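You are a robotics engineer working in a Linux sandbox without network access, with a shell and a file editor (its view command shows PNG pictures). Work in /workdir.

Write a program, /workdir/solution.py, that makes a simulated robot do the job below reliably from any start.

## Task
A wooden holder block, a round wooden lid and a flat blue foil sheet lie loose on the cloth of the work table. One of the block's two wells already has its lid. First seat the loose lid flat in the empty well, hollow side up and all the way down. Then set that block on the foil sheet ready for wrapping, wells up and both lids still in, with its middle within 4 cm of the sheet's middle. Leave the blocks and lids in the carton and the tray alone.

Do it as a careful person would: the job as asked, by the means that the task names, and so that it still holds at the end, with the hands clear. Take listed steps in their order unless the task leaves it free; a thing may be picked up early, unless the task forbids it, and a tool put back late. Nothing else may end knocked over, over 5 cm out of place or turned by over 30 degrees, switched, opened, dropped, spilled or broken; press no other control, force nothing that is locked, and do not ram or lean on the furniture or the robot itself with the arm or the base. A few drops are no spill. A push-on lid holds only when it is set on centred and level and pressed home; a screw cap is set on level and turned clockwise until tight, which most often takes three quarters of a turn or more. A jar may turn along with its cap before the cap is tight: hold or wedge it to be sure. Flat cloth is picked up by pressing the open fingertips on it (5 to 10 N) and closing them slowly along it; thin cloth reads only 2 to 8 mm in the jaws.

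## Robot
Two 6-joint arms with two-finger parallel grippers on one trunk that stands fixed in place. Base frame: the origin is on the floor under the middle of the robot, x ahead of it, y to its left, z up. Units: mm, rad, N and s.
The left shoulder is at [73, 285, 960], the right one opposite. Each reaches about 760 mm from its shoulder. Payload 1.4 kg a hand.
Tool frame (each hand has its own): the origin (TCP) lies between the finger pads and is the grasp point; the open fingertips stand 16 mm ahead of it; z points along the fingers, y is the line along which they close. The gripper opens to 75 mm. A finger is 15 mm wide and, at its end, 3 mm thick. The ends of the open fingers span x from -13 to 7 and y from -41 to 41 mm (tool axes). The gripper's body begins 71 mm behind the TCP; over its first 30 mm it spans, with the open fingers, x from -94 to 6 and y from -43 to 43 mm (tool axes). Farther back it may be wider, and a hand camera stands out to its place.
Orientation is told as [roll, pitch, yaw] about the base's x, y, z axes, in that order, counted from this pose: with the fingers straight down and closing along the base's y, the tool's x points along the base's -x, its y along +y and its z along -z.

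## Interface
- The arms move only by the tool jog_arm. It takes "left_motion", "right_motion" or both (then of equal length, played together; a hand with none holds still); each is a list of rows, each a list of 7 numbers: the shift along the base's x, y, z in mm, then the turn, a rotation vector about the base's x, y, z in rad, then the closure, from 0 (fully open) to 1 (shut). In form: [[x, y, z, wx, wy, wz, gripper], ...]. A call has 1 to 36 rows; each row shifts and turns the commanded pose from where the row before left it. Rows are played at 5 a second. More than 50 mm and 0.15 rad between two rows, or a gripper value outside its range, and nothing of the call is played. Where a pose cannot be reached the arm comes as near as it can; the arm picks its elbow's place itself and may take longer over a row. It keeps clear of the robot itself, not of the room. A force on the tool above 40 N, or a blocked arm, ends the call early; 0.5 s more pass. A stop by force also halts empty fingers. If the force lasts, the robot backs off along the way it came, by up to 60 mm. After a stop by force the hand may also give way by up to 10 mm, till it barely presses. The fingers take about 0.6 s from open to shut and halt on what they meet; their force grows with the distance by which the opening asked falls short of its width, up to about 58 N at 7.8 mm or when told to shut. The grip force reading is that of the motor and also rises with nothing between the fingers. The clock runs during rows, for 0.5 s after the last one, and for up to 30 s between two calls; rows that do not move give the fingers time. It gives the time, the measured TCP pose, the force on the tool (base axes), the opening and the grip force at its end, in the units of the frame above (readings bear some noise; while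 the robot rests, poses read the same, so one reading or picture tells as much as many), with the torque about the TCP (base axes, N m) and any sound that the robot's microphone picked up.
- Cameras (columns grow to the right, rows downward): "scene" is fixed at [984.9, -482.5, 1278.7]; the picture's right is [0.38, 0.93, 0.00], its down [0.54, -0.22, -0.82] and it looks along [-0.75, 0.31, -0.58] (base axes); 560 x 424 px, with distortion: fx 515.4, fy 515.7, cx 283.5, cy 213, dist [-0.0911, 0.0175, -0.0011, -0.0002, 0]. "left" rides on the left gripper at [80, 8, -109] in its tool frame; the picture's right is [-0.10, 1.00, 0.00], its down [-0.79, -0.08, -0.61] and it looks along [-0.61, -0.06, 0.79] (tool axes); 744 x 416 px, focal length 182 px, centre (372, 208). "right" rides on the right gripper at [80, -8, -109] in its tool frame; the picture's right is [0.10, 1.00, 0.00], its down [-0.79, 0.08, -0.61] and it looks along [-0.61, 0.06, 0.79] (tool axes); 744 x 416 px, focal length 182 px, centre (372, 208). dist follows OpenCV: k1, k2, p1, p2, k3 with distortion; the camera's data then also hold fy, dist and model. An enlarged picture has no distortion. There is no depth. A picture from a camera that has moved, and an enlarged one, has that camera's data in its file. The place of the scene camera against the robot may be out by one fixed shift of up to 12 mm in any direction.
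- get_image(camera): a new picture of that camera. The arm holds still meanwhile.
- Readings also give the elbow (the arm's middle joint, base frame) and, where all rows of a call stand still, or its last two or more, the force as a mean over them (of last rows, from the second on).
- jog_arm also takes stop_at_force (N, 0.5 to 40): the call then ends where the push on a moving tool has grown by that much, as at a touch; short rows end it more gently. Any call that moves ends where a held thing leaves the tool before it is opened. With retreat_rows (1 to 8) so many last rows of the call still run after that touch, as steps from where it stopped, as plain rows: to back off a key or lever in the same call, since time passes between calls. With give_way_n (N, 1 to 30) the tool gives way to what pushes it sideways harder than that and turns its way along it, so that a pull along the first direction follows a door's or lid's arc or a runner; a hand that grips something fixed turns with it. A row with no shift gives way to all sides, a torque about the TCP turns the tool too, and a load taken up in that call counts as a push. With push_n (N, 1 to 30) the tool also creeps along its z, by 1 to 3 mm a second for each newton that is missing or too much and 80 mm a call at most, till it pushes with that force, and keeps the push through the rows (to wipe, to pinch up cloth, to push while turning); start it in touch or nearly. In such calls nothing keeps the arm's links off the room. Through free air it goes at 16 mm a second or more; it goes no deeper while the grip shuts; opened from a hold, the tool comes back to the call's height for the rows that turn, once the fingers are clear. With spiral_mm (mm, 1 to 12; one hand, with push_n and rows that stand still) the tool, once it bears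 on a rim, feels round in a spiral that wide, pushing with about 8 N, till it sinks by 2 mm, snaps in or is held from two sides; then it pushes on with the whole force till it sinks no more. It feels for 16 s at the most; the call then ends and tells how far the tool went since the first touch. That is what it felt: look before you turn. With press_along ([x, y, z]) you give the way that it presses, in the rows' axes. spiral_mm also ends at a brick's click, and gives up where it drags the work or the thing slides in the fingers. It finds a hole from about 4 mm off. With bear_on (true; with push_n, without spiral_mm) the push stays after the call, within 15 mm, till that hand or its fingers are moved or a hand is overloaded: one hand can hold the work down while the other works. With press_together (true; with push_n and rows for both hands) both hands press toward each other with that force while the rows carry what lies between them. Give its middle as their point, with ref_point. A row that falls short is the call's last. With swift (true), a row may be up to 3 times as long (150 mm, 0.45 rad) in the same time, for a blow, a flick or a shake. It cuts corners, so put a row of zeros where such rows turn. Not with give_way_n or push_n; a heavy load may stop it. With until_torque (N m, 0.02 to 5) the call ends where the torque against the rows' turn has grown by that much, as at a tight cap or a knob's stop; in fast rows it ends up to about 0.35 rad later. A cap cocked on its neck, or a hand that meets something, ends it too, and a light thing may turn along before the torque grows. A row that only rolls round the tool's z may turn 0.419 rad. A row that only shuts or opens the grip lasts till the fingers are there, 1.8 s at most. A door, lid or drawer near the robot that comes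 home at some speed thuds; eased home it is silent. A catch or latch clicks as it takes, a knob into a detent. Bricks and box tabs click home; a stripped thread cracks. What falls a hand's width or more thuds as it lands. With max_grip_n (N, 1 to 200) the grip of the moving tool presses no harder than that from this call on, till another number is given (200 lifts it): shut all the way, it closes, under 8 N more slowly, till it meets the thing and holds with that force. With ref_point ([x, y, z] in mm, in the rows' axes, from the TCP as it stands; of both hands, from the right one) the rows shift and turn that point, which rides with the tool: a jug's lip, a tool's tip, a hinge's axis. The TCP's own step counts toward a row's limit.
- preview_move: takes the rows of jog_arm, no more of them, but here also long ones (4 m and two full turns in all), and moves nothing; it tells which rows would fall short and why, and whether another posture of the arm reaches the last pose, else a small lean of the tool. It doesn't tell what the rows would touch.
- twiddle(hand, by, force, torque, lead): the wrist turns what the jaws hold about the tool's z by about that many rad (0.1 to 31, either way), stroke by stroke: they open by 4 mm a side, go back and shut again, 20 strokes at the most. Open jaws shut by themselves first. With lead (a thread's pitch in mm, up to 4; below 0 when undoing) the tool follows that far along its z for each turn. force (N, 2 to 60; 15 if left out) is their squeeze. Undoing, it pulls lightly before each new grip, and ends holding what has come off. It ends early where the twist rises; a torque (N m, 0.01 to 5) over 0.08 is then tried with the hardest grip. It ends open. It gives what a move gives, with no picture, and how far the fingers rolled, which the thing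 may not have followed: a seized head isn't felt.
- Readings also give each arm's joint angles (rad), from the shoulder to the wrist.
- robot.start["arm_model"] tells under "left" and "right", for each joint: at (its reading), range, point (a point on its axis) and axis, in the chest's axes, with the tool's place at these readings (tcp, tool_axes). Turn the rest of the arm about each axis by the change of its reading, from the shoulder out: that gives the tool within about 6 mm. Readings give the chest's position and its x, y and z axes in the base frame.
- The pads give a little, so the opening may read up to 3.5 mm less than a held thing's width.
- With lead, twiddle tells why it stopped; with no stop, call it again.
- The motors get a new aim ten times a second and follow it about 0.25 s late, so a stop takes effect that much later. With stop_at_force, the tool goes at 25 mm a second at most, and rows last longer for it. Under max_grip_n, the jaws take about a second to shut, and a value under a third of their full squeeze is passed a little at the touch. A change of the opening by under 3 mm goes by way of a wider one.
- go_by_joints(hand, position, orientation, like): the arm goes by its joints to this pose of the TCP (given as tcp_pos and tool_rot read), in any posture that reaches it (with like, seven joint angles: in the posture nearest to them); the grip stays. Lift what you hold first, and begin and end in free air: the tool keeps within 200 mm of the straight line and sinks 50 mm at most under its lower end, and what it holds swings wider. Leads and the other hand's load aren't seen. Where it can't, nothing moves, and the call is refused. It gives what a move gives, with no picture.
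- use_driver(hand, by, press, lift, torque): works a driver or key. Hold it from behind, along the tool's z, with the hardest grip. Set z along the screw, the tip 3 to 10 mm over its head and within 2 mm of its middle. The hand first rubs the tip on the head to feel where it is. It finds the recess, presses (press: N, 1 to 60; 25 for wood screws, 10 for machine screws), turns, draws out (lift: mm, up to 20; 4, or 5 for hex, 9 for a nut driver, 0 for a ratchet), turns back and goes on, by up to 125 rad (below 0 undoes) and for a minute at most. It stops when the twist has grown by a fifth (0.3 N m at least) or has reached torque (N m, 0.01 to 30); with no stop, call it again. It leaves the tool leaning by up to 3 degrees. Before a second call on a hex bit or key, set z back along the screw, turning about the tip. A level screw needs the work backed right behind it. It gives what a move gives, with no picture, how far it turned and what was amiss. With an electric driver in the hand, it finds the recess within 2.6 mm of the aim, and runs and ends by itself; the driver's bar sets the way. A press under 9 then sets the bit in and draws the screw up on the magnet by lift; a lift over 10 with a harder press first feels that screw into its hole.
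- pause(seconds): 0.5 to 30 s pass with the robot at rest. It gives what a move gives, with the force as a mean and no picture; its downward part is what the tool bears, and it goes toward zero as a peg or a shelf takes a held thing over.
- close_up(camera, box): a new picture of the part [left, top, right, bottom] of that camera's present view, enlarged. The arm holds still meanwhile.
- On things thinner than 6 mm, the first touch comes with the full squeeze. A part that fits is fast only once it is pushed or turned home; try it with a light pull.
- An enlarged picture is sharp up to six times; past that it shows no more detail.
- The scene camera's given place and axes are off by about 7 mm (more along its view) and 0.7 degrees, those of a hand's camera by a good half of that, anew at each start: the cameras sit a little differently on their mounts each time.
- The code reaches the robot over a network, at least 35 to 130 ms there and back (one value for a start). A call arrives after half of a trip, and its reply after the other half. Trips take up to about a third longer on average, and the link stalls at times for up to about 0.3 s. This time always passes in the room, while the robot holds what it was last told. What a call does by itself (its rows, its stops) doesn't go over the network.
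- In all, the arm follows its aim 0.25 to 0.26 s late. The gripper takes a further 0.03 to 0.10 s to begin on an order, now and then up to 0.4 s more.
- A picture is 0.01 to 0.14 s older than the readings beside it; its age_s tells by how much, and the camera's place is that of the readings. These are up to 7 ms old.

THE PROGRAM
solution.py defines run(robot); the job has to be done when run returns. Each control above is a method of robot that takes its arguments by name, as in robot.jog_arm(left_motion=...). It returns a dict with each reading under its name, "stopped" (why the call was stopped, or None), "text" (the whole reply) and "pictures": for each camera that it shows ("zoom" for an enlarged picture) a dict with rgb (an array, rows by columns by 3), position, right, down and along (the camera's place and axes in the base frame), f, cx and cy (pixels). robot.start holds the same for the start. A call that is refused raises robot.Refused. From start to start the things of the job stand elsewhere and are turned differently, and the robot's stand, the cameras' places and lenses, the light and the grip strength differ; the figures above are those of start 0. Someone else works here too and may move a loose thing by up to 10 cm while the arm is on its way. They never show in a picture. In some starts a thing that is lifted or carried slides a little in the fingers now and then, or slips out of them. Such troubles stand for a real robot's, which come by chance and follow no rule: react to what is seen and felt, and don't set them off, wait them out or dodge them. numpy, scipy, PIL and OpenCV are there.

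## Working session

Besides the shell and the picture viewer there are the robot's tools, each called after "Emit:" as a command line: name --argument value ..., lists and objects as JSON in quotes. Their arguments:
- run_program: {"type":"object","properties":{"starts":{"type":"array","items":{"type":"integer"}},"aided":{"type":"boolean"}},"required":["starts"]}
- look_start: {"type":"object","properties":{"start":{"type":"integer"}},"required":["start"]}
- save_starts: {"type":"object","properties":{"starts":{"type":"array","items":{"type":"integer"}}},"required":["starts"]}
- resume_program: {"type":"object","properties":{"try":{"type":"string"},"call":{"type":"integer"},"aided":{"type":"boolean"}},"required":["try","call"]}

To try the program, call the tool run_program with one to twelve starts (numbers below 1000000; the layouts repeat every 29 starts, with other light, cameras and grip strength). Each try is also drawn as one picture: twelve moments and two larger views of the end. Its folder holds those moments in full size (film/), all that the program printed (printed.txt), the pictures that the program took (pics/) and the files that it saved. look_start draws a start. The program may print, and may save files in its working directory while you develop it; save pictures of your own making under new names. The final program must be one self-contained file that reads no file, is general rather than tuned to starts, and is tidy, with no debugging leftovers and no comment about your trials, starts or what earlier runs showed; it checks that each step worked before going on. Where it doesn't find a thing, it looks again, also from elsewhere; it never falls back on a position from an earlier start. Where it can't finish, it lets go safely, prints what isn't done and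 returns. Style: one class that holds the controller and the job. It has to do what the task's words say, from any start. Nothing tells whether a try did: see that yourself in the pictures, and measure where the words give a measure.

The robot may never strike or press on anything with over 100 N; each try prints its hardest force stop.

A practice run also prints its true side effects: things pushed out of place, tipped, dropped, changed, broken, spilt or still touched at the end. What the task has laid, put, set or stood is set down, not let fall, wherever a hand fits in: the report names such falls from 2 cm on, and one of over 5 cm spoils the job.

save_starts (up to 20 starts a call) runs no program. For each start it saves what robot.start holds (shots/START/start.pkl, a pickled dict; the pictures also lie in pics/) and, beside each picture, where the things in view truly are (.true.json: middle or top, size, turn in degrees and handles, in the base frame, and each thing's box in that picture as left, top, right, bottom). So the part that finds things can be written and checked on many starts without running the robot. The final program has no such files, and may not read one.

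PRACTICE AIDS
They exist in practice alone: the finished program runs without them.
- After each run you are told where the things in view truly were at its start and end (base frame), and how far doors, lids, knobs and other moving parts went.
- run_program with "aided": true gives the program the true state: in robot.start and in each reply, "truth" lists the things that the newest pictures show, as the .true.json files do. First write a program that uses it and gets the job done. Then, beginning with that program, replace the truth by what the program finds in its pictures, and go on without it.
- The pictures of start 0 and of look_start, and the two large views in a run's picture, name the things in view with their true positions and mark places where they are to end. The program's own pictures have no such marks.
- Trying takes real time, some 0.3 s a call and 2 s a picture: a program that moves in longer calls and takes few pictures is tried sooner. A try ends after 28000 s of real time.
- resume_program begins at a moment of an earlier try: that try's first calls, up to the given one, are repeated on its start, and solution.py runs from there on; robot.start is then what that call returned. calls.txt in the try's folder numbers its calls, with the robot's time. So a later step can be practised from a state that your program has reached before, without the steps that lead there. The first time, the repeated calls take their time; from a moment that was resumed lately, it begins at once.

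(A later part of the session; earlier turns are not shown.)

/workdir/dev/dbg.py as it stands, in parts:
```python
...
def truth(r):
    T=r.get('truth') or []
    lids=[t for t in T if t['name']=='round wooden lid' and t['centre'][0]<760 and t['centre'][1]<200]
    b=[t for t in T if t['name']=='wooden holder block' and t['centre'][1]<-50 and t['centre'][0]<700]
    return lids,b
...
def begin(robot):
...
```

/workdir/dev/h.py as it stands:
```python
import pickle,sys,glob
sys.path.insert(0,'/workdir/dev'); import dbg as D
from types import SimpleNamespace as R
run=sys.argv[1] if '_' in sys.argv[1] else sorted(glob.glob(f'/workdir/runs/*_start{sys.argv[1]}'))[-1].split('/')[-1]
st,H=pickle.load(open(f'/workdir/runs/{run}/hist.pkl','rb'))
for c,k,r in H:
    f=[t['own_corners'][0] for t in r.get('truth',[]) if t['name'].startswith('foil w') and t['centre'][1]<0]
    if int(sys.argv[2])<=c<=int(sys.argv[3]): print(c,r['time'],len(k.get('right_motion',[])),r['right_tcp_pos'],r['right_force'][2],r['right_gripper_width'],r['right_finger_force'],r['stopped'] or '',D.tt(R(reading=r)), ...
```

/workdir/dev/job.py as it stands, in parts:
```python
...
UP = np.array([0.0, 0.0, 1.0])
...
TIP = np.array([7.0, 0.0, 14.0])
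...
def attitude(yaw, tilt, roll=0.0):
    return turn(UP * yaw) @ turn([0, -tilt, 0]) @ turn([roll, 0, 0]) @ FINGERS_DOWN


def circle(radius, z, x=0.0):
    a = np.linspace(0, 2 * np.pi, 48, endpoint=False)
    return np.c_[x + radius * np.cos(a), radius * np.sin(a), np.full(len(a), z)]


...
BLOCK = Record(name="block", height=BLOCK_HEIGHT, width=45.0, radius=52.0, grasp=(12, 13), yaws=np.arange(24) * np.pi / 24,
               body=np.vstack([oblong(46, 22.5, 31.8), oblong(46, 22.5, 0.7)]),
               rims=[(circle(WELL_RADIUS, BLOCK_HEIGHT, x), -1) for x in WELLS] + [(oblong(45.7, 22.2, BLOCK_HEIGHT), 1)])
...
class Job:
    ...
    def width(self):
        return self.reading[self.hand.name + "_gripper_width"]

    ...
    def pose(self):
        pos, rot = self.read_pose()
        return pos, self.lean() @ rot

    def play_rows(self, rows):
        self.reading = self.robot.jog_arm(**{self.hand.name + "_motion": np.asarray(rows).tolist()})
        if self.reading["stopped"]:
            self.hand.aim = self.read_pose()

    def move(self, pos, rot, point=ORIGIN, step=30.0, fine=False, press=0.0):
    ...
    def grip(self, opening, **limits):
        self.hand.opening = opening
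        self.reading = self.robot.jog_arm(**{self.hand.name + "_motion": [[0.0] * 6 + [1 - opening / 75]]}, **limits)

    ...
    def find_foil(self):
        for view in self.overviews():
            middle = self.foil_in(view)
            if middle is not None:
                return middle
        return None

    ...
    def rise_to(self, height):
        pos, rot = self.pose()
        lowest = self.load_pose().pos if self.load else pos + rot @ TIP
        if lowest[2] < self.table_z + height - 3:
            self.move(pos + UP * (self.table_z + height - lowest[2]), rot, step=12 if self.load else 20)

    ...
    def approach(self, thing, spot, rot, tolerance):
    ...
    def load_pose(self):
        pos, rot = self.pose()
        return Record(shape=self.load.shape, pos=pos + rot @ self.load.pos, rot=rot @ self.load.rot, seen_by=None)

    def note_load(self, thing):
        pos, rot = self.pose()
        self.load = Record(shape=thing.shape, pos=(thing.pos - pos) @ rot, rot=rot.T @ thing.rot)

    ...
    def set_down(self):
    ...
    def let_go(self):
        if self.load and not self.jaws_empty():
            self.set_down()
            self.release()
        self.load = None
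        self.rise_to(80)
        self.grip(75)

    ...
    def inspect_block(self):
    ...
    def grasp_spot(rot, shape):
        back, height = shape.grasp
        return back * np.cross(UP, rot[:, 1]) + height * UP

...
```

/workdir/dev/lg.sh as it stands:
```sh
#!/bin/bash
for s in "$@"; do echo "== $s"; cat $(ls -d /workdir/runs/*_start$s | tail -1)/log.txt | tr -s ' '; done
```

Emit:
resume_program --try "021_start24" --call 94 --aided true

```text
start 24: the program ran to its end; ended at 94 s after 1 calls; force stops 0; side effects: block tipped; disc tipped; disc was pushed out of place; disc is still touched; picture: runs/022_start24/film.png
truly, at the start (base frame, mm): round wooden lid middle [409.0, -168.0, 725.0], turned -176.0 degrees; block top [465.0, -229.0, 735.0], turned -90.0 degrees; wooden holder block middle [465.0, -250.0, 736.0], turned -90.0 degrees; foil wrapping sheet middle [415.0, -440.0, 721.0], its own corners [[330.0, -355.0, 720.0], [341.0, -531.0, 722.0], [499.0, -525.0, 720.0], [490.0, -346.0, 720.0]], 100% lying open; round wooden lid middle [465.0, -272.0, 740.0], turned -90.0 degrees; tape strip middle [586.0, -535.0, 786.0], turned -91.0 degrees; tape strip middle [586.0, -586.0, 786.0], turned -91.0 degrees; tape roll middle [660.0, -561.0, 782.0], turned to 0.0 degrees (shut 0.0, open 360.0); tape dispenser middle [666.0, -562.0, 756.0], turned -91.0 degrees
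truly, at the end (base frame, mm): round wooden lid middle [394.0, -417.0, 741.0], turned 60.0 degrees; block top [417.0, -416.0, 743.0], turned -87.0 degrees; wooden holder block middle [417.0, -438.0, 743.0], turned -87.0 degrees; foil wrapping sheet middle [416.0, -440.0, 721.0], its own corners [[331.0, -355.0, 720.0], [341.0, -532.0, 721.0], [501.0, -525.0, 720.0], [491.0, -346.0, 720.0]], 100% lying open; round wooden lid middle [374.0, -464.0, 726.0], turned -107.0 degrees; tape strip middle [586.0, -535.0, 786.0], turned -91.0 degrees; tape strip middle [586.0, -586.0, 786.0], turned -91.0 degrees; tape roll middle [660.0, -561.0, 782.0], turned to 0.0 degrees (shut 0.0, open 360.0); tape dispenser middle [666.0, -562.0, 756.0], turned -91.0 degrees; dusting rag middle [724.0, -294.0, 727.0], its own corners [[694.0, -341.0, 730.0], [671.0, -330.0, 722.0], [714.0, -273.0, 731.0], [701.0, -249.0, 721.0]], 32% lying open; velvet gift box middle [676.0, -693.0, 750.0], turned -84.0 degrees; gift box lid middle [676.0, -693.0, 792.0], turned to -0.0 degrees (shut 0.0, open 100.0)
truly, parts that move: tape roll turns from 0 (shut) to 360 (open) degrees: 0 at the start, 0 to 0 on the way, 0 at the end; gift box lid turns from 0 (shut) to 100 (open) degrees: -0 at the start, -0 to -0 on the way, -0 at the end
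93.1 44.6 lid[412, -415, 741]t0 ock[411, -436, 737]t0
94.3 48.4 lid[394, -417, 741]t97 ock[417, -438, 743]t90
 48.4
right_finger_force: 0.1
right_joint angles: [-0.253, 0.663, 0.0, 1.946, 0.515, 1.604, -1.881]
right_elbow: [237.0, -346.0, 1168.1]
right joints allow a turn about the tool's z of: [4.014, -0.175]
chest position: [-0.0, 0.0, 960.0]
chest axes: [[1.0, 0.0, 0.0], [0.0, 1.0, 0.0], [0.0, 0.0, 1.0]]
```

View /workdir/runs/022_start24/film.png

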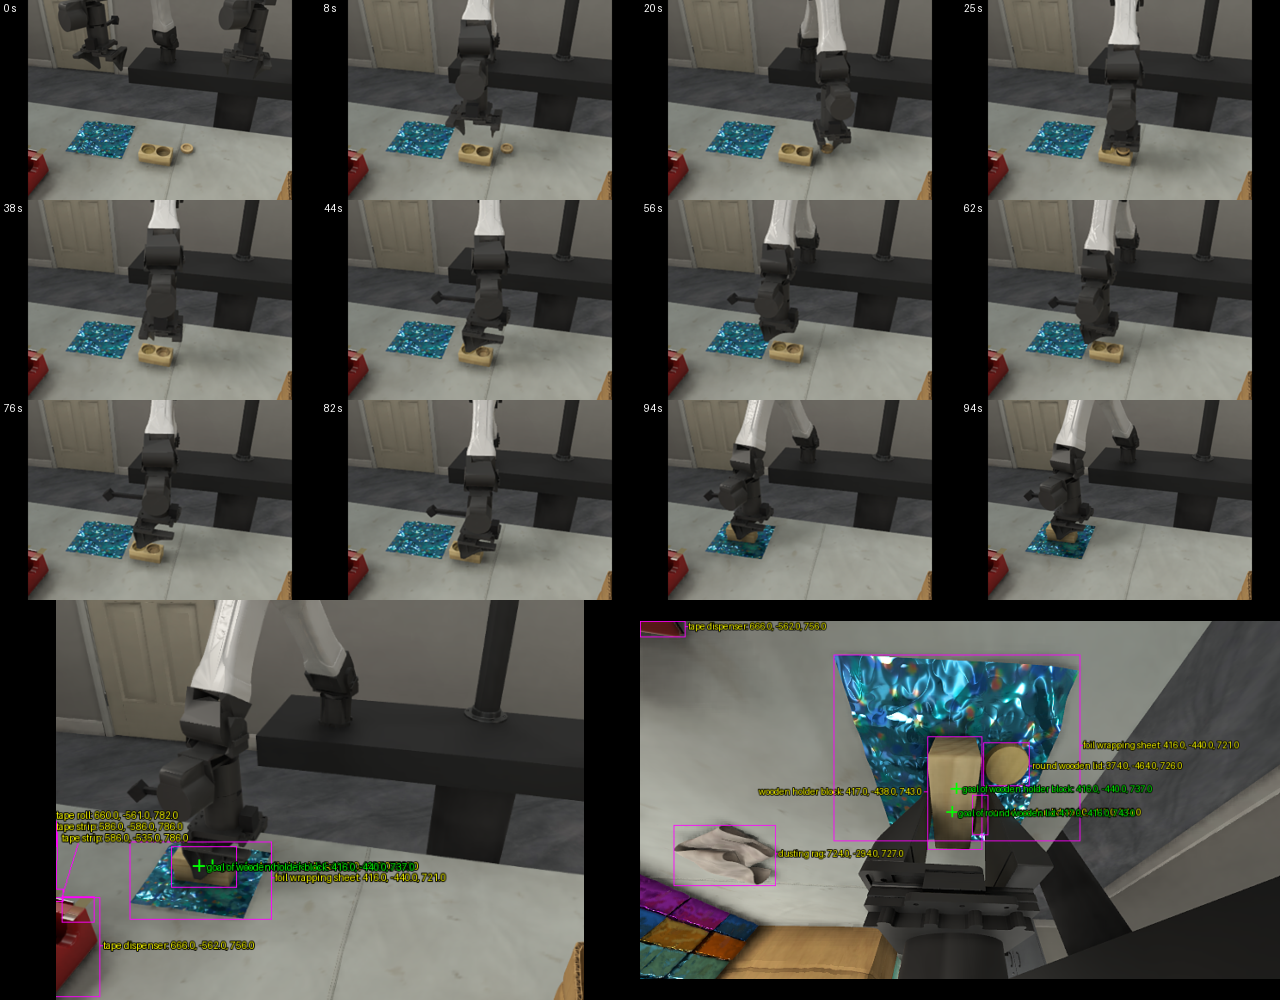

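```bash
cd /workdir && ls runs/022_start24/film; cat > solution.py <<'E'
import sys; sys.path.insert(0, "/workdir/dev"); import dbg as D
from types import SimpleNamespace as R
def run(robot):
    def show(r): print(r['time'], r['right_tcp_pos'], r['right_gripper_width'], r['right_finger_force'], D.tt(R(reading=r)))
    show(robot.start)
    robot.close_up(camera="scene", box=[90,220,250,340])
    for f in (15,8,4,2,1):
        show(robot.jog_arm(right_motion=[[0.0]*6+[1.0]], max_grip_n=f))
    robot.close_up(camera="scene", box=[90,220,250,340])
    for w in (48,56):
        show(robot.jog_arm(right_motion=[[0.0]*6+[1-w/75]]))
E
```

```text
00_0s.png
01_8s.png
02_20s.png
03_25s.png
04_38s.png
05_44s.png
06_56s.png
07_62s.png
08_76s.png
09_82s.png
10_94s.png
11_94s.png
```

Emit:
resume_program --try "021_start24" --call 94 --aided true

```text
start 24: the program ran to its end; ended at 101 s after 9 calls; force stops 0; side effects: none; picture: runs/023_start24/film.png
truly, at the start (base frame, mm): round wooden lid middle [409.0, -168.0, 725.0], turned -176.0 degrees; block top [465.0, -229.0, 735.0], turned -90.0 degrees; wooden holder block middle [465.0, -250.0, 736.0], turned -90.0 degrees; foil wrapping sheet middle [415.0, -440.0, 721.0], its own corners [[330.0, -355.0, 720.0], [341.0, -531.0, 722.0], [499.0, -525.0, 720.0], [490.0, -346.0, 720.0]], 100% lying open; round wooden lid middle [465.0, -272.0, 740.0], turned -90.0 degrees; tape strip middle [586.0, -535.0, 786.0], turned -91.0 degrees; tape strip middle [586.0, -586.0, 786.0], turned -91.0 degrees; tape roll middle [660.0, -561.0, 782.0], turned to 0.0 degrees (shut 0.0, open 360.0); tape dispenser middle [666.0, -562.0, 756.0], turned -91.0 degrees
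truly, at the end (base frame, mm): round wooden lid middle [411.0, -414.0, 741.0], turned 174.0 degrees; block top [411.0, -414.0, 735.0], turned -91.0 degrees; wooden holder block middle [411.0, -435.0, 737.0], turned -91.0 degrees; foil wrapping sheet middle [415.0, -440.0, 721.0], its own corners [[331.0, -355.0, 720.0], [341.0, -532.0, 721.0], [500.0, -525.0, 720.0], [490.0, -346.0, 720.0]], 100% lying open; round wooden lid middle [411.0, -457.0, 741.0], turned -91.0 degrees; tape strip middle [586.0, -535.0, 786.0], turned -91.0 degrees; tape strip middle [586.0, -586.0, 786.0], turned -91.0 degrees; tape roll middle [660.0, -561.0, 782.0], turned to 0.0 degrees (shut 0.0, open 360.0); tape dispenser middle [666.0, -562.0, 756.0], turned -91.0 degrees; dusting rag middle [724.0, -294.0, 727.0], its own corners [[694.0, -341.0, 730.0], [671.0, -330.0, 722.0], [714.0, -273.0, 731.0], [701.0, -249.0, 721.0]], 32% lying open; velvet gift box middle [676.0, -693.0, 750.0], turned -84.0 degrees; gift box lid middle [676.0, -693.0, 792.0], turned to -0.0 degrees (shut 0.0, open 100.0)
truly, parts that move: tape roll turns from 0 (shut) to 360 (open) degrees: 0 at the start, 0 to 0 on the way, 0 at the end; gift box lid turns from 0 (shut) to 100 (open) degrees: -0 at the start, -0 to -0 on the way, -0 at the end
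93.1 [412.3, -439.6, 748.9] 44.6 27.3 lid[412, -415, 741]t0 ock[411, -436, 737]t0
94.0 [412.3, -439.7, 748.9] 44.6 18.6 lid[412, -415, 741]t0 ock[411, -436, 737]t0
95.3 [412.3, -439.7, 748.9] 45.0 7.4 lid[412, -415, 741]t0 ock[411, -436, 737]t0
96.0 [412.3, -439.7, 749.0] 45.0 7.2 lid[412, -415, 741]t0 ock[411, -436, 737]t0
96.8 [412.3, -439.8, 749.0] 45.0 5.8 lid[412, -415, 741]t0 ock[411, -436, 737]t0
98.2 [411.9, -440.6, 748.9] 45.0 6.1 lid[412, -415, 741]t0 ock[411, -436, 737]t0
99.6 [412.2, -440.1, 749.0] 48.0 0.1 lid[411, -414, 741]t0 ock[411, -435, 737]t0
100.6 [412.2, -440.1, 749.1] 55.8 0.1 lid[411, -414, 741]t0 ock[411, -435, 737]t0
```

```bash
cd /workdir && cat dev/k.sh; ls dev; ls runs/019_start0 | head -8; cat runs/019_start0/solution.py 2>/dev/null | tail -70; nproc
```

```text
dev/lg.sh "$@" | awk '$2~/^[A-Z]$/{n[$2]++; if($7>3||$8>3||$9>2||$10>1){k[$2]++; print}} END{for(v in n) print v,k[v]+0,"/",n[v]}'
__pycache__
a1.py
a2.py
a3.py
a4.py
a5.py
a6.py
a7.py
b1.py
b2.py
b3.py
b4.py
b5.py
b6.py
base.py
core.py
dbg.py
ed.py
h.py
job.py
k.sh
kin.py
lg.sh
ls.py
m.png
mont.py
show.py
tile.py
vis.py
wells.pkl
calls.txt
film
film.png
hist.pkl
log.txt
pics
printed.txt
solution.py
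import sys; sys.path.insert(0,'/workdir/dev')
from job import *
def state(j):
    T=j.reading['truth']; b=D.truth(j.reading)[1][0]
    f=[t['own_corners'] for t in T if t['name'].startswith('foil w') and t['centre'][1]<0][0]
    return np.r_[b['centre'],b['yaw'],b['tilt']],np.array(f),j.read_pose()[0]
def run(robot):
    D.begin(robot); j=Job(robot); log=D.log; D.log=lambda *a:0; D.overlay=lambda *a:0
    j.inspect_block(); foil=j.find_foil(); rot=attitude(np.pi/2,0); g=np.random.default_rng(D.START)
    j.move(j.block.pos+j.grasp_spot(rot,BLOCK)+UP*50,rot,TIP)
    for n in range(60):
      try:
        v='ADF'[(n+D.START)%3]
        b=j.approach(j.block,j.grasp_spot(rot,BLOCK),rot,(5,5)); j.grip(0,max_grip_n=30); j.note_load(b)
        j.rise_to(20); j.move(foil+np.r_[g.uniform(-15,15,2),15],rot,j.load.pos)
        s0=state(j)
        if v=='F':
            p=j.load_pose().pos
            for i in range(8):
                z=state(j)[0][2]-737
                if z<=3: break
                j.move(np.r_[p[:2],j.load_pose().pos[2]-max(1.5,.6*(z-1))],rot,j.load.pos,step=4)
        else: j.set_down(); j.move(*j.pose(),fine=True)
        j.block=j.load_pose()
        s1=state(j); F=j.reading['right_force']; t=j.reading['time']; w=j.width()
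        j.grip(w+(12 if v in 'CD' else 2)); t=j.reading['time']-t; s2=state(j)
        j.grip(62); j.load=None; s3=state(j)
        log(v,s1[0][2],s1[0][4],F[2],'%.1f'%t,abs(s2[0]-s1[0])[[0,1,3,4]].max(),abs(s1[1]-s0[1]).max(),abs(s2[1]-s1[1]).max(),abs(s3[0]-s2[0]).max())
        if s3[0][4]>30: break
      except RuntimeError as e:
        print(e); j.let_go(); j.block=None; j.inspect_block(); j.move(j.block.pos+j.grasp_spot(rot,BLOCK)+UP*50,rot,TIP)
    D.end(robot)
2
```

```bash
cd /workdir && for s in 0 2 4 9; do echo "== $s"; awk '$2~/^[A-Z]$/{printf "%s%d/%d ", $2,$7,$9} !($2~/^[A-Z]$/)&&!/^tips/{printf "[%s] ", substr($0,1,40)}' runs/019_start$s/log.txt; echo; done
```

```text
== 0
A1/1 D1/2 F1/2 A1/2 D1/1 F1/1 A3/1 D1/2 F3/1 A5/2 D0/5 F1/1 A0/2 D1/0 F4/2 A1/1 D1/4 F1/5 A38/3 [the block is no longer where it was seen] F0/2 A1/2 D0/1 F25/1 A1/1 D0/2 F1/1 A1/3 D1/1 F34/2 [the block is no longer where it was seen] D39/3 F1/2 A1/1 D0/1 F2/1 A2/3 D23/1 F2/1 A2/2 D1/1 F1/4 A1/2 D1/1 F1/3 A1/2 D1/2 F18/3 A36/5 [the block is no longer where it was seen] F15/3 A1/4 D1/1 F1/1 A2/1 D1/0 F3/1 A2/1 D1/1 F89/4 
== 2
F0/1 A0/1 D28/4 [the block is no longer where it was seen] A0/0 D1/1 F2/1 A1/0 D1/1 F1/1 A1/1 D0/1 F0/1 A0/0 D1/1 F1/1 A1/1 D1/1 F1/1 A0/0 D1/1 F0/1 A1/1 D1/1 F1/1 A1/1 D1/0 F2/0 A1/1 D1/1 F1/1 A1/1 D1/0 F0/0 A1/0 D0/0 F0/0 A3/2 D1/1 F1/2 A1/1 D0/2 F1/1 A4/1 D0/1 F0/0 A0/0 D1/1 F1/1 A1/0 D0/0 F1/0 A1/0 D9/1 F3/1 A1/0 D1/0 F1/0 A2/1 D0/1 
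== 4
D7/1 F1/0 A0/1 D0/0 F3/2 A1/1 D0/1 F0/0 A1/0 D0/0 F1/2 A15/2 D1/1 F1/1 A0/1 D4/1 F0/1 A1/0 D0/1 F1/1 A0/0 D0/0 F1/0 A1/0 D0/1 F4/2 A2/0 D1/0 F1/0 A3/0 D2/1 F1/1 A10/1 D0/0 F1/0 A21/2 D1/0 F0/0 A0/1 D10/1 F1/1 A0/0 D0/0 F3/1 A3/3 D0/0 F1/2 A1/3 D1/1 F1/1 A0/0 D0/1 F0/0 A1/0 D1/2 F47/1 [the block is no longer where it was seen] D1/0 F1/1 A2/2 
== 9
A1/1 D1/1 F1/0 A1/1 D4/1 F1/0 A1/0 D2/1 F1/2 A1/0 D1/1 F1/1 A1/0 D0/1 F1/1 A1/1 D4/0 F3/4 A1/1 D1/1 F1/0 A1/0 D2/1 F0/1 A3/15 D1/1 F1/0 A1/2 D0/0 F3/1 A0/1 D0/1 F0/0 A0/1 D1/1 F0/1 A1/1 D0/1 [stopped in row 2 (right hand): the held ] A7/1 D1/0 F1/1 A0/1 D0/0 F2/4 A1/1 D3/5 F4/1 A0/0 D0/0 F0/0 A1/2 D6/1 F1/2 A1/1 D0/1 F0/0 A2/5 D1/1 F3/0 
```

```bash
cd /workdir && cat > solution.py <<'E'
import sys; sys.path.insert(0,'/workdir/dev')
from job import *
def state(j):
    b=D.truth(j.reading)[1][0]
    return np.r_[b['centre'],b['yaw'],b['tilt']]
def run(robot):
    D.begin(robot); j=Job(robot); log=D.log; D.log=lambda *a:0; D.overlay=lambda *a:0
    j.inspect_block(); foil=j.find_foil(); rot=attitude(np.pi/2,0); g=np.random.default_rng(D.START)
    home=j.block.pos-[50,0,0]
    j.move(j.block.pos+j.grasp_spot(rot,BLOCK)+UP*50,rot,TIP)
    for n in range(24):
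      try:
        place=home if n<12 else foil
        b=j.approach(j.block,j.grasp_spot(rot,BLOCK),rot,(5,5)); j.grip(0,max_grip_n=30); j.note_load(b)
        j.rise_to(20); j.move(place+np.r_[g.uniform(-15,15,2),15],rot,j.load.pos)
        j.set_down(); j.move(*j.pose(),fine=True)
        j.block=j.load_pose()
        for i in range(6):
            if i: j.grip(0)
            s1=state(j); t=j.reading['time']; w=j.width()
            shut=abs(s2-s1)[[0,1,3,4]].max() if i else 0
            j.grip(w+6); t=j.reading['time']-t; s2=state(j)
            k=abs(s2-s1)[[0,1,3,4]].max()
            log(('TU' if n<12 else 'AB')[i>0],k,shut,'%.1f'%t,s2-s1)
            if k>8: break
        j.grip(62); j.load=None
        if s2[4]>30: break
      except RuntimeError as e:
        print(e); j.let_go(); j.block=None; j.inspect_block(); j.move(j.block.pos+j.grasp_spot(rot,BLOCK)+UP*50,rot,TIP)
    D.end(robot)
E
cat > dev/k.sh <<'E'
dev/lg.sh "$@" | awk '$2~/^[A-Z]$/{n[$2]++; if($3>=3){k[$2]++; l[$2]=l[$2]" "int($3)}} END{for(v in n) print v,k[v]+0,"/",n[v],":",l[v]}' | sort
E
```

```text
(no output)
```

Emit:
run_program --starts '[0,4]' --aided true

```text
start 0: the program ran to its end; ended at 313 s after 276 calls; force stops 0; side effects: block tipped; disc tipped; disc was pushed out of place; picture: runs/024_start0/film.png
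truly, at the start (base frame, mm): round wooden lid middle [518.0, -120.0, 725.0], turned -68.0 degrees; block top [565.0, -229.0, 735.0], turned -90.0 degrees; wooden holder block middle [565.0, -250.0, 736.0], turned -90.0 degrees; foil wrapping sheet middle [515.0, -440.0, 721.0], its own corners [[430.0, -355.0, 720.0], [441.0, -531.0, 722.0], [599.0, -525.0, 720.0], [590.0, -346.0, 720.0]], 100% lying open; round wooden lid middle [565.0, -272.0, 740.0], turned -90.0 degrees
truly, at the end (base frame, mm): round wooden lid middle [518.0, -120.0, 725.0], turned -68.0 degrees; block top [515.0, -402.0, 743.0], turned -84.0 degrees; wooden holder block middle [515.0, -424.0, 743.0], turned -84.0 degrees; foil wrapping sheet middle [516.0, -441.0, 721.0], its own corners [[433.0, -354.0, 720.0], [441.0, -532.0, 722.0], [600.0, -527.0, 720.0], [593.0, -348.0, 720.0]], 100% lying open; round wooden lid middle [447.0, -470.0, 739.0], turned -178.0 degrees; tape roll middle [760.0, -562.0, 782.0], turned to 0.0 degrees (shut 0.0, open 360.0); tape dispenser middle [766.0, -562.0, 756.0], turned -91.0 degrees; dusting rag middle [824.0, -294.0, 727.0], its own corners [[794.0, -341.0, 730.0], [771.0, -331.0, 722.0], [814.0, -273.0, 731.0], [801.0, -249.0, 721.0]], 32% lying open; velvet gift box middle [776.0, -693.0, 750.0], turned -84.0 degrees; gift box lid middle [776.0, -693.0, 792.0], turned to -0.0 degrees (shut 0.0, open 100.0); near storage box clip middle [934.0, -603.0, 809.0], turned to 0.0 degrees (shut 0.0, open 70.0); ribbon reel middle [912.0, -665.0, 749.0], turned -50.0 degrees
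truly, parts that move: tape roll turns from 0 (shut) to 360 (open) degrees: 0 at the start, 0 to 0 on the way, 0 at the end; gift box lid turns from 0 (shut) to 100 (open) degrees: -0 at the start, -0 to -0 on the way, -0 at the end; near storage box clip turns from 0 (shut) to 70 (open) degrees: 0 at the start, 0 to 0 on the way, 0 at the end
 calls 276 t 312.7

start 4: the program ran to its end; ended at 595 s after 500 calls; force stops 0; side effects: block tipped; disc tipped; picture: runs/024_start4/film.png
truly, at the start (base frame, mm): round wooden lid middle [587.0, -125.0, 725.0], turned -35.0 degrees; block top [565.0, -229.0, 735.0], turned -90.0 degrees; wooden holder block middle [565.0, -250.0, 736.0], turned -90.0 degrees; foil wrapping sheet middle [515.0, -440.0, 721.0], its own corners [[430.0, -355.0, 720.0], [441.0, -531.0, 722.0], [599.0, -525.0, 720.0], [590.0, -346.0, 720.0]], 100% lying open; round wooden lid middle [565.0, -272.0, 740.0], turned -90.0 degrees
truly, at the end (base frame, mm): round wooden lid middle [587.0, -125.0, 725.0], turned -35.0 degrees; block top [518.0, -407.0, 743.0], turned -92.0 degrees; wooden holder block middle [518.0, -429.0, 743.0], turned -92.0 degrees; foil wrapping sheet middle [518.0, -445.0, 721.0], its own corners [[433.0, -360.0, 720.0], [445.0, -537.0, 724.0], [604.0, -529.0, 720.0], [593.0, -350.0, 720.0]], 100% lying open; round wooden lid middle [532.0, -450.0, 742.0], turned -82.0 degrees; tape strip middle [686.0, -535.0, 786.0], turned -91.0 degrees; tape roll middle [760.0, -561.0, 782.0], turned to 0.0 degrees (shut 0.0, open 360.0); tape dispenser middle [766.0, -562.0, 756.0], turned -91.0 degrees; dusting rag middle [824.0, -294.0, 727.0], its own corners [[794.0, -341.0, 730.0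], [771.0, -330.0, 722.0], [814.0, -273.0, 731.0], [801.0, -249.0, 721.0]], 32% lying open; velvet gift box middle [776.0, -693.0, 750.0], turned -84.0 degrees; gift box lid middle [776.0, -693.0, 792.0], turned to -0.0 degrees (shut 0.0, open 100.0)
truly, parts that move: tape roll turns from 0 (shut) to 360 (open) degrees: 0 at the start, 0 to 0 on the way, 0 at the end; gift box lid turns from 0 (shut) to 100 (open) degrees: -0 at the start, -0 to -0 on the way, -0 at the end; near storage box clip turns from 0 (shut) to 70 (open) degrees: 0 at the start, 0 to 0 on the way, 0 at the end
 calls 500 t 595.0
```

```bash
cd /workdir; bash dev/k.sh 0; bash dev/k.sh 4; dev/lg.sh 0 4 | awk '$2~/^[A-Z]$/ && ($3>=5||$4>=5)'
```

```text
A 0 / 1 : 
B 2 / 4 :  4 90
T 0 / 12 : 
U 0 / 60 : 
A 0 / 12 : 
B 7 / 54 :  9 3 14 3 11 6 90
T 0 / 12 : 
U 0 / 60 : 
c275 B 90.0 0.0 1.5 [-6. 16. 6. 8. 90.]
c302 B 9.0 1.0 1.3 [-3. 9. 0. 4. 0.]
c324 B 14.0 1.0 1.5 [-1. 14. 0. 5. 0.]
c400 B 11.0 1.0 1.0 [ 1. -11. 0. 3. 0.]
c454 B 6.0 0.0 1.0 [-3. 0. 0. -6. 0.]
c456 B 1.0 5.0 1.0 [1. 0. 0. 0. 0.]
c499 B 90.0 1.0 1.0 [ 7. 0. 6. -2. 90.]
```

```bash
cd /workdir && cat > solution.py <<'E'
import sys; sys.path.insert(0, "/workdir/dev"); import dbg as D
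import numpy as np
from types import SimpleNamespace as R
def run(robot):
    t=[robot.start['time']]
    def go(ws,**k):
        r=robot.jog_arm(right_motion=[[0.0]*6+[1-w/75] for w in np.atleast_1d(ws)],**k)
        print(np.atleast_1d(ws)[-1],k or '','%.1f'%(r['time']-t[0]), r['right_gripper_width'], r['right_finger_force'], D.tt(R(reading=r))[-17:]); t[0]=r['time']
    go(0,max_grip_n=2)
    for w in (41,42,43,43.5,44,44.5,45,45.5,46): go(w)
    go(0,max_grip_n=30)
    go(np.linspace(41,44,6))
    go(0)
    go(np.linspace(41,45,8))
    go(0)
    go(np.linspace(41,46,10))
    go(0)
    go(44.6)
    go(0)
    go(44)
E
```

```text
(no output)
```

Emit:
resume_program --try "021_start24" --call 94 --aided true

```text
start 24: the program ran to its end; ended at 114 s after 20 calls; force stops 0; side effects: block tipped; disc tipped; block is still touched; picture: runs/025_start24/film.png
truly, at the start (base frame, mm): round wooden lid middle [409.0, -168.0, 725.0], turned -176.0 degrees; block top [465.0, -229.0, 735.0], turned -90.0 degrees; wooden holder block middle [465.0, -250.0, 736.0], turned -90.0 degrees; foil wrapping sheet middle [415.0, -440.0, 721.0], its own corners [[330.0, -355.0, 720.0], [341.0, -531.0, 722.0], [499.0, -525.0, 720.0], [490.0, -346.0, 720.0]], 100% lying open; round wooden lid middle [465.0, -272.0, 740.0], turned -90.0 degrees; tape strip middle [586.0, -535.0, 786.0], turned -91.0 degrees; tape strip middle [586.0, -586.0, 786.0], turned -91.0 degrees; tape roll middle [660.0, -561.0, 782.0], turned to 0.0 degrees (shut 0.0, open 360.0); tape dispenser middle [666.0, -562.0, 756.0], turned -91.0 degrees
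truly, at the end (base frame, mm): round wooden lid middle [408.0, -415.0, 750.0], turned 172.0 degrees; block top [412.0, -414.0, 746.0], turned -90.0 degrees; wooden holder block middle [411.0, -436.0, 747.0], turned -90.0 degrees; foil wrapping sheet middle [416.0, -440.0, 721.0], its own corners [[331.0, -355.0, 720.0], [343.0, -533.0, 721.0], [502.0, -524.0, 720.0], [490.0, -345.0, 720.0]], 100% lying open; round wooden lid middle [408.0, -457.0, 750.0], turned -91.0 degrees; tape strip middle [586.0, -535.0, 786.0], turned -91.0 degrees; tape strip middle [586.0, -586.0, 786.0], turned -91.0 degrees; tape roll middle [660.0, -561.0, 782.0], turned to 0.0 degrees (shut 0.0, open 360.0); tape dispenser middle [666.0, -562.0, 756.0], turned -91.0 degrees; dusting rag middle [724.0, -294.0, 727.0], its own corners [[694.0, -341.0, 730.0], [671.0, -330.0, 722.0], [714.0, -273.0, 731.0], [701.0, -249.0, 721.0]], 32% lying open; velvet gift box middle [676.0, -693.0, 750.0], turned -84.0 degrees; gift box lid middle [676.0, -693.0, 792.0], turned to -0.0 degrees (shut 0.0, open 100.0)
truly, parts that move: tape roll turns from 0 (shut) to 360 (open) degrees: 0 at the start, 0 to 0 on the way, 0 at the end; gift box lid turns from 0 (shut) to 100 (open) degrees: -0 at the start, -0 to -0 on the way, -0 at the end
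0 {'max_grip_n': 2} 0.8 45.0 6.7 411, -436, 737]t0
41  0.8 45.0 6.9 411, -436, 737]t0
42  0.8 45.0 6.7 411, -436, 737]t0
43  0.7 45.0 6.3 411, -436, 737]t0
43.5  0.8 45.0 6.6 411, -436, 737]t0
44  0.8 45.0 6.3 411, -436, 737]t0
44.5  1.4 54.9 6.6 11, -436, 747]t40
45  0.8 55.2 6.9 11, -436, 747]t40
45.5  0.8 55.2 6.9 11, -436, 747]t40
46  0.7 55.2 6.7 11, -436, 747]t40
0 {'max_grip_n': 30} 1.0 54.6 25.8 11, -436, 747]t40
44.0  1.8 54.6 25.9 11, -436, 747]t40
0  0.8 54.6 26.0 11, -436, 747]t40
45.0  2.2 54.6 25.9 11, -436, 747]t40
0  0.8 54.6 25.9 11, -436, 747]t40
46.0  2.5 54.6 25.3 11, -436, 747]t40
0  0.8 54.6 25.8 11, -436, 747]t40
44.6  0.8 54.6 26.1 11, -436, 747]t40
0  0.8 54.6 26.1 11, -436, 747]t40
44  0.8 54.6 26.2 11, -436, 747]t40
```

```bash
cd /workdir && cat > dev/c1.py <<'E'
import pickle,sys,glob,numpy as np,cv2
sys.path.insert(0,'/workdir/dev'); import dbg as D
rows=[]
for f in sorted(sum((glob.glob(f'/workdir/runs/{p}_*/hist.pkl') for p in sys.argv[1:]),[])):
    st,H=pickle.load(open(f,'rb'))
    for (c0,k0,r0),(c,k,r) in zip(H,H[1:]):
        if 'right_motion' not in k or 'right_motion' not in k0: continue
        if k0['right_motion'][-1][6]>.99 and k['right_motion'][-1][6]<.5 and 42<r0['right_gripper_width']<46:
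            try:
                b0=D.truth(r0)[1][0]; b=D.truth(r)[1][0]
                fo=np.mean([t['own_corners'] for t in r0['truth'] if t['name'].startswith('foil w') and t['centre'][1]<0][0],0)
            except IndexError: continue
            rel=np.array(b0['centre'])-fo
            if np.hypot(*rel[:2])>60: continue
            d=np.r_[np.subtract(b['centre'],b0['centre']),b['yaw']-b0['yaw'],b['tilt']-b0['tilt']]
            rows.append([int(f.split('start')[1].split('/')[0]),c,rel[0],rel[1],b0['centre'][2],b0['tilt'],b0['yaw'],r0['right_force'][2],r['time']-r0['time'],*(np.subtract(r['right_tcp_pos'],r0['right_tcp_pos'])),*d,abs(d[[0,1,3,4]]).max()])
R=np.array(rows); print(len(R))
print(R[R[:,-1]>=6])
print(R[R[:,-1]<3].mean(0)); print(R[R[:,-1]<3].std(0))
im=np.full((600,600,3),255,np.uint8)
for r in R[np.argsort(R[:,-1])]:
    p=(int(300+r[2]*10+np.random.uniform(-3,3)),int(300-r[3]*10+np.random.uniform(-3,3)))
    cv2.circle(im,p,int(2+min(r[-1],40)**.5*1.5),(0,0,255) if r[-1]>=6 else (0,150,255) if r[-1]>=3 else (150,150,150),1 if r[-1]>=3 else -1)
cv2.imwrite('/workdir/dev/m.png',im)
E
python3 dev/c1.py 017 018 019 021 024
```

```text
293
[[  2.  118.   -2.8   3.2 737.    0.  -90.    2.8   1.8   0.3   0.5   0.    6.   -2.    6.    1.   90.   90. ]
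 [  4.  113.   15.8  -1.2 737.    0.  -90.    3.2   1.7   0.    0.1   0.6  -1.   24.    0.    1.    0.   24. ]
 [  4.  166.    7.  -11.  739.    1.  -89.    1.    1.3   0.5  -0.4   0.4   0.   -7.   -2.    3.   -1.    7. ]
 [  2.   46.    7.2   5.5 737.    0.  -90.   -0.1   1.   -1.3   0.6   0.    0.  -28.    0.   -3.    0.   28. ]
 [  2.  566.    5.   10.  737.    0.  -90.    0.4   1.   -0.3   0.3  -0.4   1.   -9.    0.   -1.    0.    9. ]
 [  4.   22.   14.8   1.5 737.    0.  -89.   -1.6   1.3  -0.4   0.1   0.    2.   -2.    0.   -7.    0.    7. ]
 [  4.  131.    9.8 -10.5 737.    0.  -90.   -0.5   1.6  -0.4  -2.    0.1   0.   15.    0.    0.    0.   15. ]
 [  4.  349.   -3.5   7.8 737.    0.  -90.    0.2   1.3   0.2   0.1   0.2   0.   10.    0.    1.    0.   10. ]
 [  4.  382.   -2.   -8.5 737.    1.  -90.   -0.5   1.3  -0.5  -0.2  -0.5  -1.   21.    0.    2.   -1.   21. ]
 [  4.  425.   -0.5   6.2 737.    0.  -89.   -1.    1.    0.1   0.6   0.   -4.   -7.    0.  -10.    0.   10. ]
 [  4.  584.  -13.   -6.  740.    1.  -90.    1.6   1.4  -0.4   0.    0.    0.  -16.   38.   -1.   47.   47. ]
 [  9.  432.  -11.   -5.5 737.    0.  -86.   -1.1   1.3   0.    0.   -0.1   0.    7.    0.   -1.    0.    7. ]
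 [  9.  569.  -24.   -4.8 737.    1.  -86.   -0.6   1.   -1.3  -0.2  -0.2  -1.   -6.    0.    2.   -1.    6. ]
 [ 24.   95.   -4.5   3.5 737.    0.  -90.    0.1   1.2  -0.1  -0.2   0.    6.   -2.    6.    3.   90.   90. ]
 [  0.  275.    5.8  -0.2 737.    0.  -92.    0.3   1.5   0.1   0.1  -0.1  -6.   16.    6.    8.   90.   90. ]
 [  4.  302.   -3.2  11.5 737.    0.  -90.    0.2   1.3  -0.9  -0.1  -0.4  -3.    9.    0.    4.    0.    9. ]
 [  4.  324.   -9.8   3.  737.    0.  -90.   -0.5   1.5  -0.5  -0.8  -0.4  -1.   14.    0.    5.    0.   14. ]
 [  4.  400.    0.   15.  737.    0.  -88.    0.3   1.    0.1   0.1   0.1   1.  -11.    0.    3.    0.   11. ]
 [  4.  454.   -7.2   5.  737.    0.  -89.    0.6   1.   -0.7   0.   -0.5  -3.    0.    0.   -6.    0.    6. ]
 [  4.  499.   -9.5  15.  737.    0.  -90.   -0.2   1.   -0.5   0.7  -0.3   7.    0.    6.   -2.   90.   90. ]]
[  5.1 302.8  -1.2   1.3 737.6   0.3 -89.    0.3   1.3   0.3  -0.1  -0.1   0.    0.1  -0.6   0.   -0.3   0.7]
[  4.1 168.3  10.    8.6   0.9   0.5   1.9   1.4   0.3   0.8   0.5   0.7   0.7   0.5   0.9   0.5   0.5   0.6]
```

View /workdir/dev/m.png

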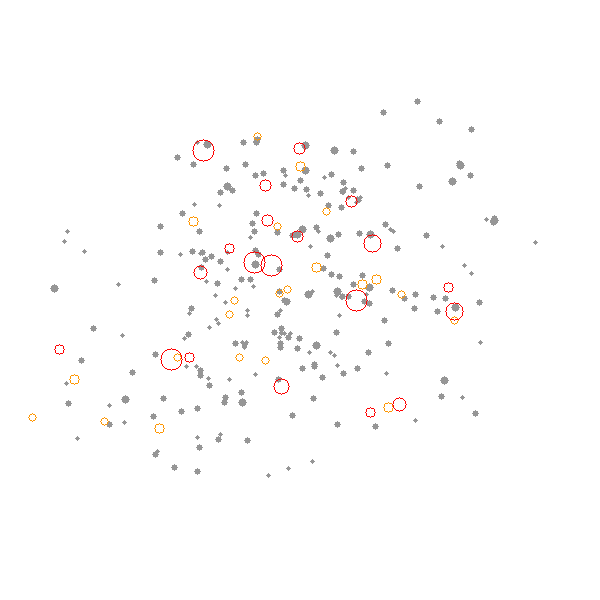

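```bash
cd /workdir && cat > solution.py <<'E'
import sys; sys.path.insert(0, "/workdir/dev"); import dbg as D
import numpy as np
from types import SimpleNamespace as R
def run(robot):
    t=[robot.start['time']]
    def go(ws,dz=0.0,**k):
        r=robot.jog_arm(right_motion=[[0,0,dz,0,0,0,1-w/75] for w in np.atleast_1d(ws)],**k)
        print(np.atleast_1d(ws)[-1],k or '','%.1f'%(r['time']-t[0]), r['right_gripper_width'], r['right_finger_force'], D.tt(R(reading=r))[-17:], r['stopped'] or ''); t[0]=r['time']
    go([0,0,0],-7)
    go(np.linspace(41,43.5,6))
    go(0)
    go(np.linspace(41,44.3,8))
    go(0)
    go(np.linspace(41,44.3,8),0.01)
    go(0)
    go(44.3)
    go(0)
    go(44.7)
    go(0)
    go(np.linspace(41,44.7,12))
    go(0)
    go(np.linspace(41,45.0,12))
    go(0)
    go(np.linspace(41,45.5,12))
E
```

```text
(no output)
```

Emit:
resume_program --try "021_start24" --call 85 --aided true

```text
start 24: the program ran to its end; ended at 116 s after 16 calls; force stops 0; side effects: block is still touched; picture: runs/026_start24/film.png
truly, at the start (base frame, mm): round wooden lid middle [409.0, -168.0, 725.0], turned -176.0 degrees; block top [465.0, -229.0, 735.0], turned -90.0 degrees; wooden holder block middle [465.0, -250.0, 736.0], turned -90.0 degrees; foil wrapping sheet middle [415.0, -440.0, 721.0], its own corners [[330.0, -355.0, 720.0], [341.0, -531.0, 722.0], [499.0, -525.0, 720.0], [490.0, -346.0, 720.0]], 100% lying open; round wooden lid middle [465.0, -272.0, 740.0], turned -90.0 degrees; tape strip middle [586.0, -535.0, 786.0], turned -91.0 degrees; tape strip middle [586.0, -586.0, 786.0], turned -91.0 degrees; tape roll middle [660.0, -561.0, 782.0], turned to 0.0 degrees (shut 0.0, open 360.0); tape dispenser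 middle [666.0, -562.0, 756.0], turned -91.0 degrees
truly, at the end (base frame, mm): round wooden lid middle [466.0, -257.0, 740.0], turned 175.0 degrees; block top [466.0, -257.0, 735.0], turned -90.0 degrees; wooden holder block middle [466.0, -278.0, 736.0], turned -90.0 degrees; foil wrapping sheet middle [415.0, -440.0, 721.0], its own corners [[330.0, -355.0, 720.0], [341.0, -531.0, 722.0], [499.0, -525.0, 720.0], [490.0, -346.0, 720.0]], 100% lying open; round wooden lid middle [466.0, -299.0, 740.0], turned -91.0 degrees; dusting rag middle [724.0, -294.0, 727.0], its own corners [[694.0, -341.0, 730.0], [671.0, -330.0, 722.0], [714.0, -273.0, 731.0], [701.0, -249.0, 721.0]], 32% lying open; tape strip middle [586.0, -535.0, 786.0], turned -91.0 degrees; tape strip middle [586.0, -586.0, 786.0], turned -91.0 degrees; tape roll middle [660.0, -561.0, 782.0], turned to 0.0 degrees (shut 0.0, open 360.0); tape dispenser middle [666.0, -562.0, 756.0], turned -91.0 degrees
truly, parts that move: tape roll turns from 0 (shut) to 360 (open) degrees: 0 at the start, 0 to 0 on the way, 0 at the end; gift box lid turns from 0 (shut) to 100 (open) degrees: -0 at the start, -0 to -0 on the way, -0 at the end
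0  1.2 44.6 27.8 466, -278, 746]t1 
43.5  1.8 45.0 13.0 466, -278, 746]t1 
0  0.8 44.6 28.0 466, -278, 746]t1 
44.3  2.7 45.0 3.6 466, -278, 737]t0 
0  0.8 44.3 26.1 466, -278, 736]t0 
44.3  2.7 45.0 4.7 466, -278, 736]t0 
0  0.8 44.3 26.1 466, -278, 736]t0 
44.3  1.5 45.0 6.1 466, -278, 736]t0 
0  1.0 44.3 26.2 466, -278, 736]t0 
44.7  1.3 45.0 3.4 466, -278, 737]t0 
0  1.0 44.3 25.8 466, -278, 736]t0 
44.7  3.6 45.0 4.5 466, -278, 736]t0 
0  0.8 44.3 26.0 466, -278, 736]t0 
45.0  3.9 48.0 1.0 466, -278, 736]t0 
0  1.0 44.3 26.8 466, -278, 736]t0 
45.5  7.8 45.3 2.0 466, -278, 736]t0
```

```bash
cd /workdir && python3 dev/h.py 019_start4 581 588; awk '$2~/^[A-Z]$/ && $10>1' runs/019_start*/log.txt; python3 dev/h.py 024_start4 497 500;  python3 - <<'E'
import pickle
st,H=pickle.load(open('/workdir/runs/019_start4/hist.pkl','rb'))
for c,k,r in H:
    if c in (583,584,585): print(c,[ {a:b for a,b in t.items() if a!='box'} for t in r['truth'] if t['name'].startswith('foil w') and t['centre'][1]<0], r['text'].split('\n')[-1])
E
```

```text
581 701.2 5 [508.5, -453.7, 768.3] -3.4 44.6 30.8  lid[587, -125, 725]t0 ock[508, -443, 752]t1 [437.0, -353.0, 720.0]
582 702.2 2 [511.6, -452.6, 765.1] 0.6 44.6 30.8  lid[587, -125, 725]t0 ock[512, -444, 750]t0 [437.0, -353.0, 720.0]
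583 704.0 6 [509.0, -452.1, 755.1] 1.6 44.6 31.4  lid[587, -125, 725]t0 ock[509, -443, 740]t1 [437.0, -353.0, 720.0]
584 705.4 1 [508.6, -452.1, 755.1] 0.6 53.0 29.9  lid[587, -125, 725]t0 ock[509, -459, 778]t48 [436.0, -353.0, 720.0]
585 706.4 1 [508.5, -452.0, 755.0] 1.2 62.0 0.1  lid[587, -125, 725]t0 ock[497, -479, 737]t0 [437.0, -352.0, 720.0]
587 708.4 6 [507.8, -452.2, 817.3] -3.8 62.0 0.0  lid[587, -125, 725]t0 ock[497, -479, 737]t0 [437.0, -352.0, 720.0]
588 709.4 1 [510.7, -452.0, 821.5] -0.6 75.0 0.0  lid[587, -125, 725]t0 ock[497, -479, 737]t0 [437.0, -352.0, 720.0]
c345 D 738.0 1.0 -0.4 0.9 39.0 4.0 3.0 40.0
c585 F 740.0 1.0 1.6 1.4 47.0 0.0 1.0 48.0
497 591.8 1 [509.7, -435.5, 752.5] 0.6 50.5 0.0  lid[587, -125, 725]t0 ock[510, -429, 737]t0 [434.0, -361.0, 720.0]
498 593.0 1 [511.5, -436.0, 752.9] -0.2 44.6 30.9  lid[587, -125, 725]t0 ock[511, -429, 737]t0 [434.0, -361.0, 720.0]
499 594.0 1 [511.0, -435.3, 752.6] 0.0 50.5 0.1  lid[587, -125, 725]t0 ock[518, -429, 743]t90 [433.0, -360.0, 720.0]
500 595.0 1 [510.8, -435.4, 752.6] -0.1 61.7 0.1  lid[587, -125, 725]t0 ock[518, -429, 743]t90 [433.0, -360.0, 720.0]
583 [{'name': 'foil wrapping sheet', 'centre': [522.0, -438.0, 721.0], 'corners': [[607.0, -522.0, 720.0], [596.0, -343.0, 720.0], [437.0, -353.0, 720.0], [448.0, -530.0, 728.0]], 'top_z': 728.0, 'own_corners': [[437.0, -353.0, 720.0], [448.0, -530.0, 728.0], [607.0, -522.0, 720.0], [596.0, -343.0, 720.0]], 'lies_open': 1.0}] chest axes: [[1.0, 0.0, 0.0], [0.0, 1.0, 0.0], [0.0, 0.0, 1.0]]
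584 [{'name': 'foil wrapping sheet', 'centre': [522.0, -438.0, 721.0], 'corners': [[607.0, -522.0, 720.0], [596.0, -343.0, 720.0], [436.0, -353.0, 720.0], [448.0, -530.0, 728.0]], 'top_z': 728.0, 'own_corners': [[436.0, -353.0, 720.0], [448.0, -530.0, 728.0], [607.0, -522.0, 720.0], [596.0, -343.0, 720.0]], 'lies_open': 1.0}] chest axes: [[1.0, 0.0, 0.0], [0.0, 1.0, 0.0], [0.0, 0.0, 1.0]]
585 [{'name': 'foil wrapping sheet', 'centre': [522.0, -437.0, 721.0], 'corners': [[607.0, -522.0, 720.0], [596.0, -343.0, 720.0], [437.0, -352.0, 720.0], [449.0, -524.0, 728.0]], 'top_z': 732.0, 'own_corners': [[437.0, -352.0, 720.0], [452.0, -525.0, 732.0], [607.0, -522.0, 720.0], [596.0, -343.0, 720.0]], 'lies_open': 1.0}] chest axes: [[1.0, 0.0, 0.0], [0.0, 1.0, 0.0], [0.0, 0.0, 1.0]]
```

```bash
cd /workdir && cat > solution.py <<'E'
import sys; sys.path.insert(0,'/workdir/dev')
from job import *
def state(j):
    b=D.truth(j.reading)[1][0]
    return np.r_[b['centre'],b['yaw'],b['tilt']]
def run(robot):
    D.begin(robot); j=Job(robot); log=D.log; D.log=lambda *a:0; D.overlay=lambda *a:0
    j.inspect_block(); foil=j.find_foil(); rot=attitude(np.pi/2,0); g=np.random.default_rng(D.START)
    j.move(j.block.pos+j.grasp_spot(rot,BLOCK)+UP*50,rot,TIP); s2=np.zeros(5)
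    try:
     for n in range(14):
      try:
        b=j.approach(j.block,j.grasp_spot(rot,BLOCK),rot,(5,5)); j.grip(0,max_grip_n=30); j.note_load(b)
        j.rise_to(20); j.move(foil+np.r_[g.uniform(-15,15,2),15],rot,j.load.pos)
        j.set_down(); j.move(*j.pose(),fine=True)
        j.block=j.load_pose(); home=j.pose()
        for i,v in enumerate(g.permutation(list('BSWHXPQ'))):
            j.grip(0,max_grip_n={'W':4,'H':200}.get(v,30))
            if v=='S': j.reading=robot.pause(seconds=3)
            if v in 'PQ': j.move(j.pose()[0]-UP*.3,j.pose()[1],fine=True,press=1 if v=='P' else 6)
            s1=state(j); t=j.reading['time']; F=j.reading['right_force'][2]; z=j.pose()[0][2]
            if v=='Q':
                j.hand.opening=48.3; j.play_rows([[0,0,-.2,0,0,0,1-48.3/75],[0,0,.2,0,0,0,1-48.3/75]])
            else: j.grip(75 if v=='X' else 48.3)
            t=j.reading['time']-t; s2=state(j)
            k=abs(s2-s1)[[0,1,3,4]].max()
            log(v,k,F,'%.1f %.1f'%(t,j.pose()[0][2]-z),s2-s1)
            if k>8: break
            if v in 'PQ': j.move(*home,fine=True)
        j.grip(62); j.load=None
        if state(j)[4]>30: break
      except RuntimeError as e:
        j.grip(j.hand.opening); j.let_go(); j.block=None; j.inspect_block(); j.move(j.block.pos+j.grasp_spot(rot,BLOCK)+UP*50,rot,TIP)
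    except Exception as e: print(repr(e))
    D.end(robot)
E
```

```text
(no output)
```

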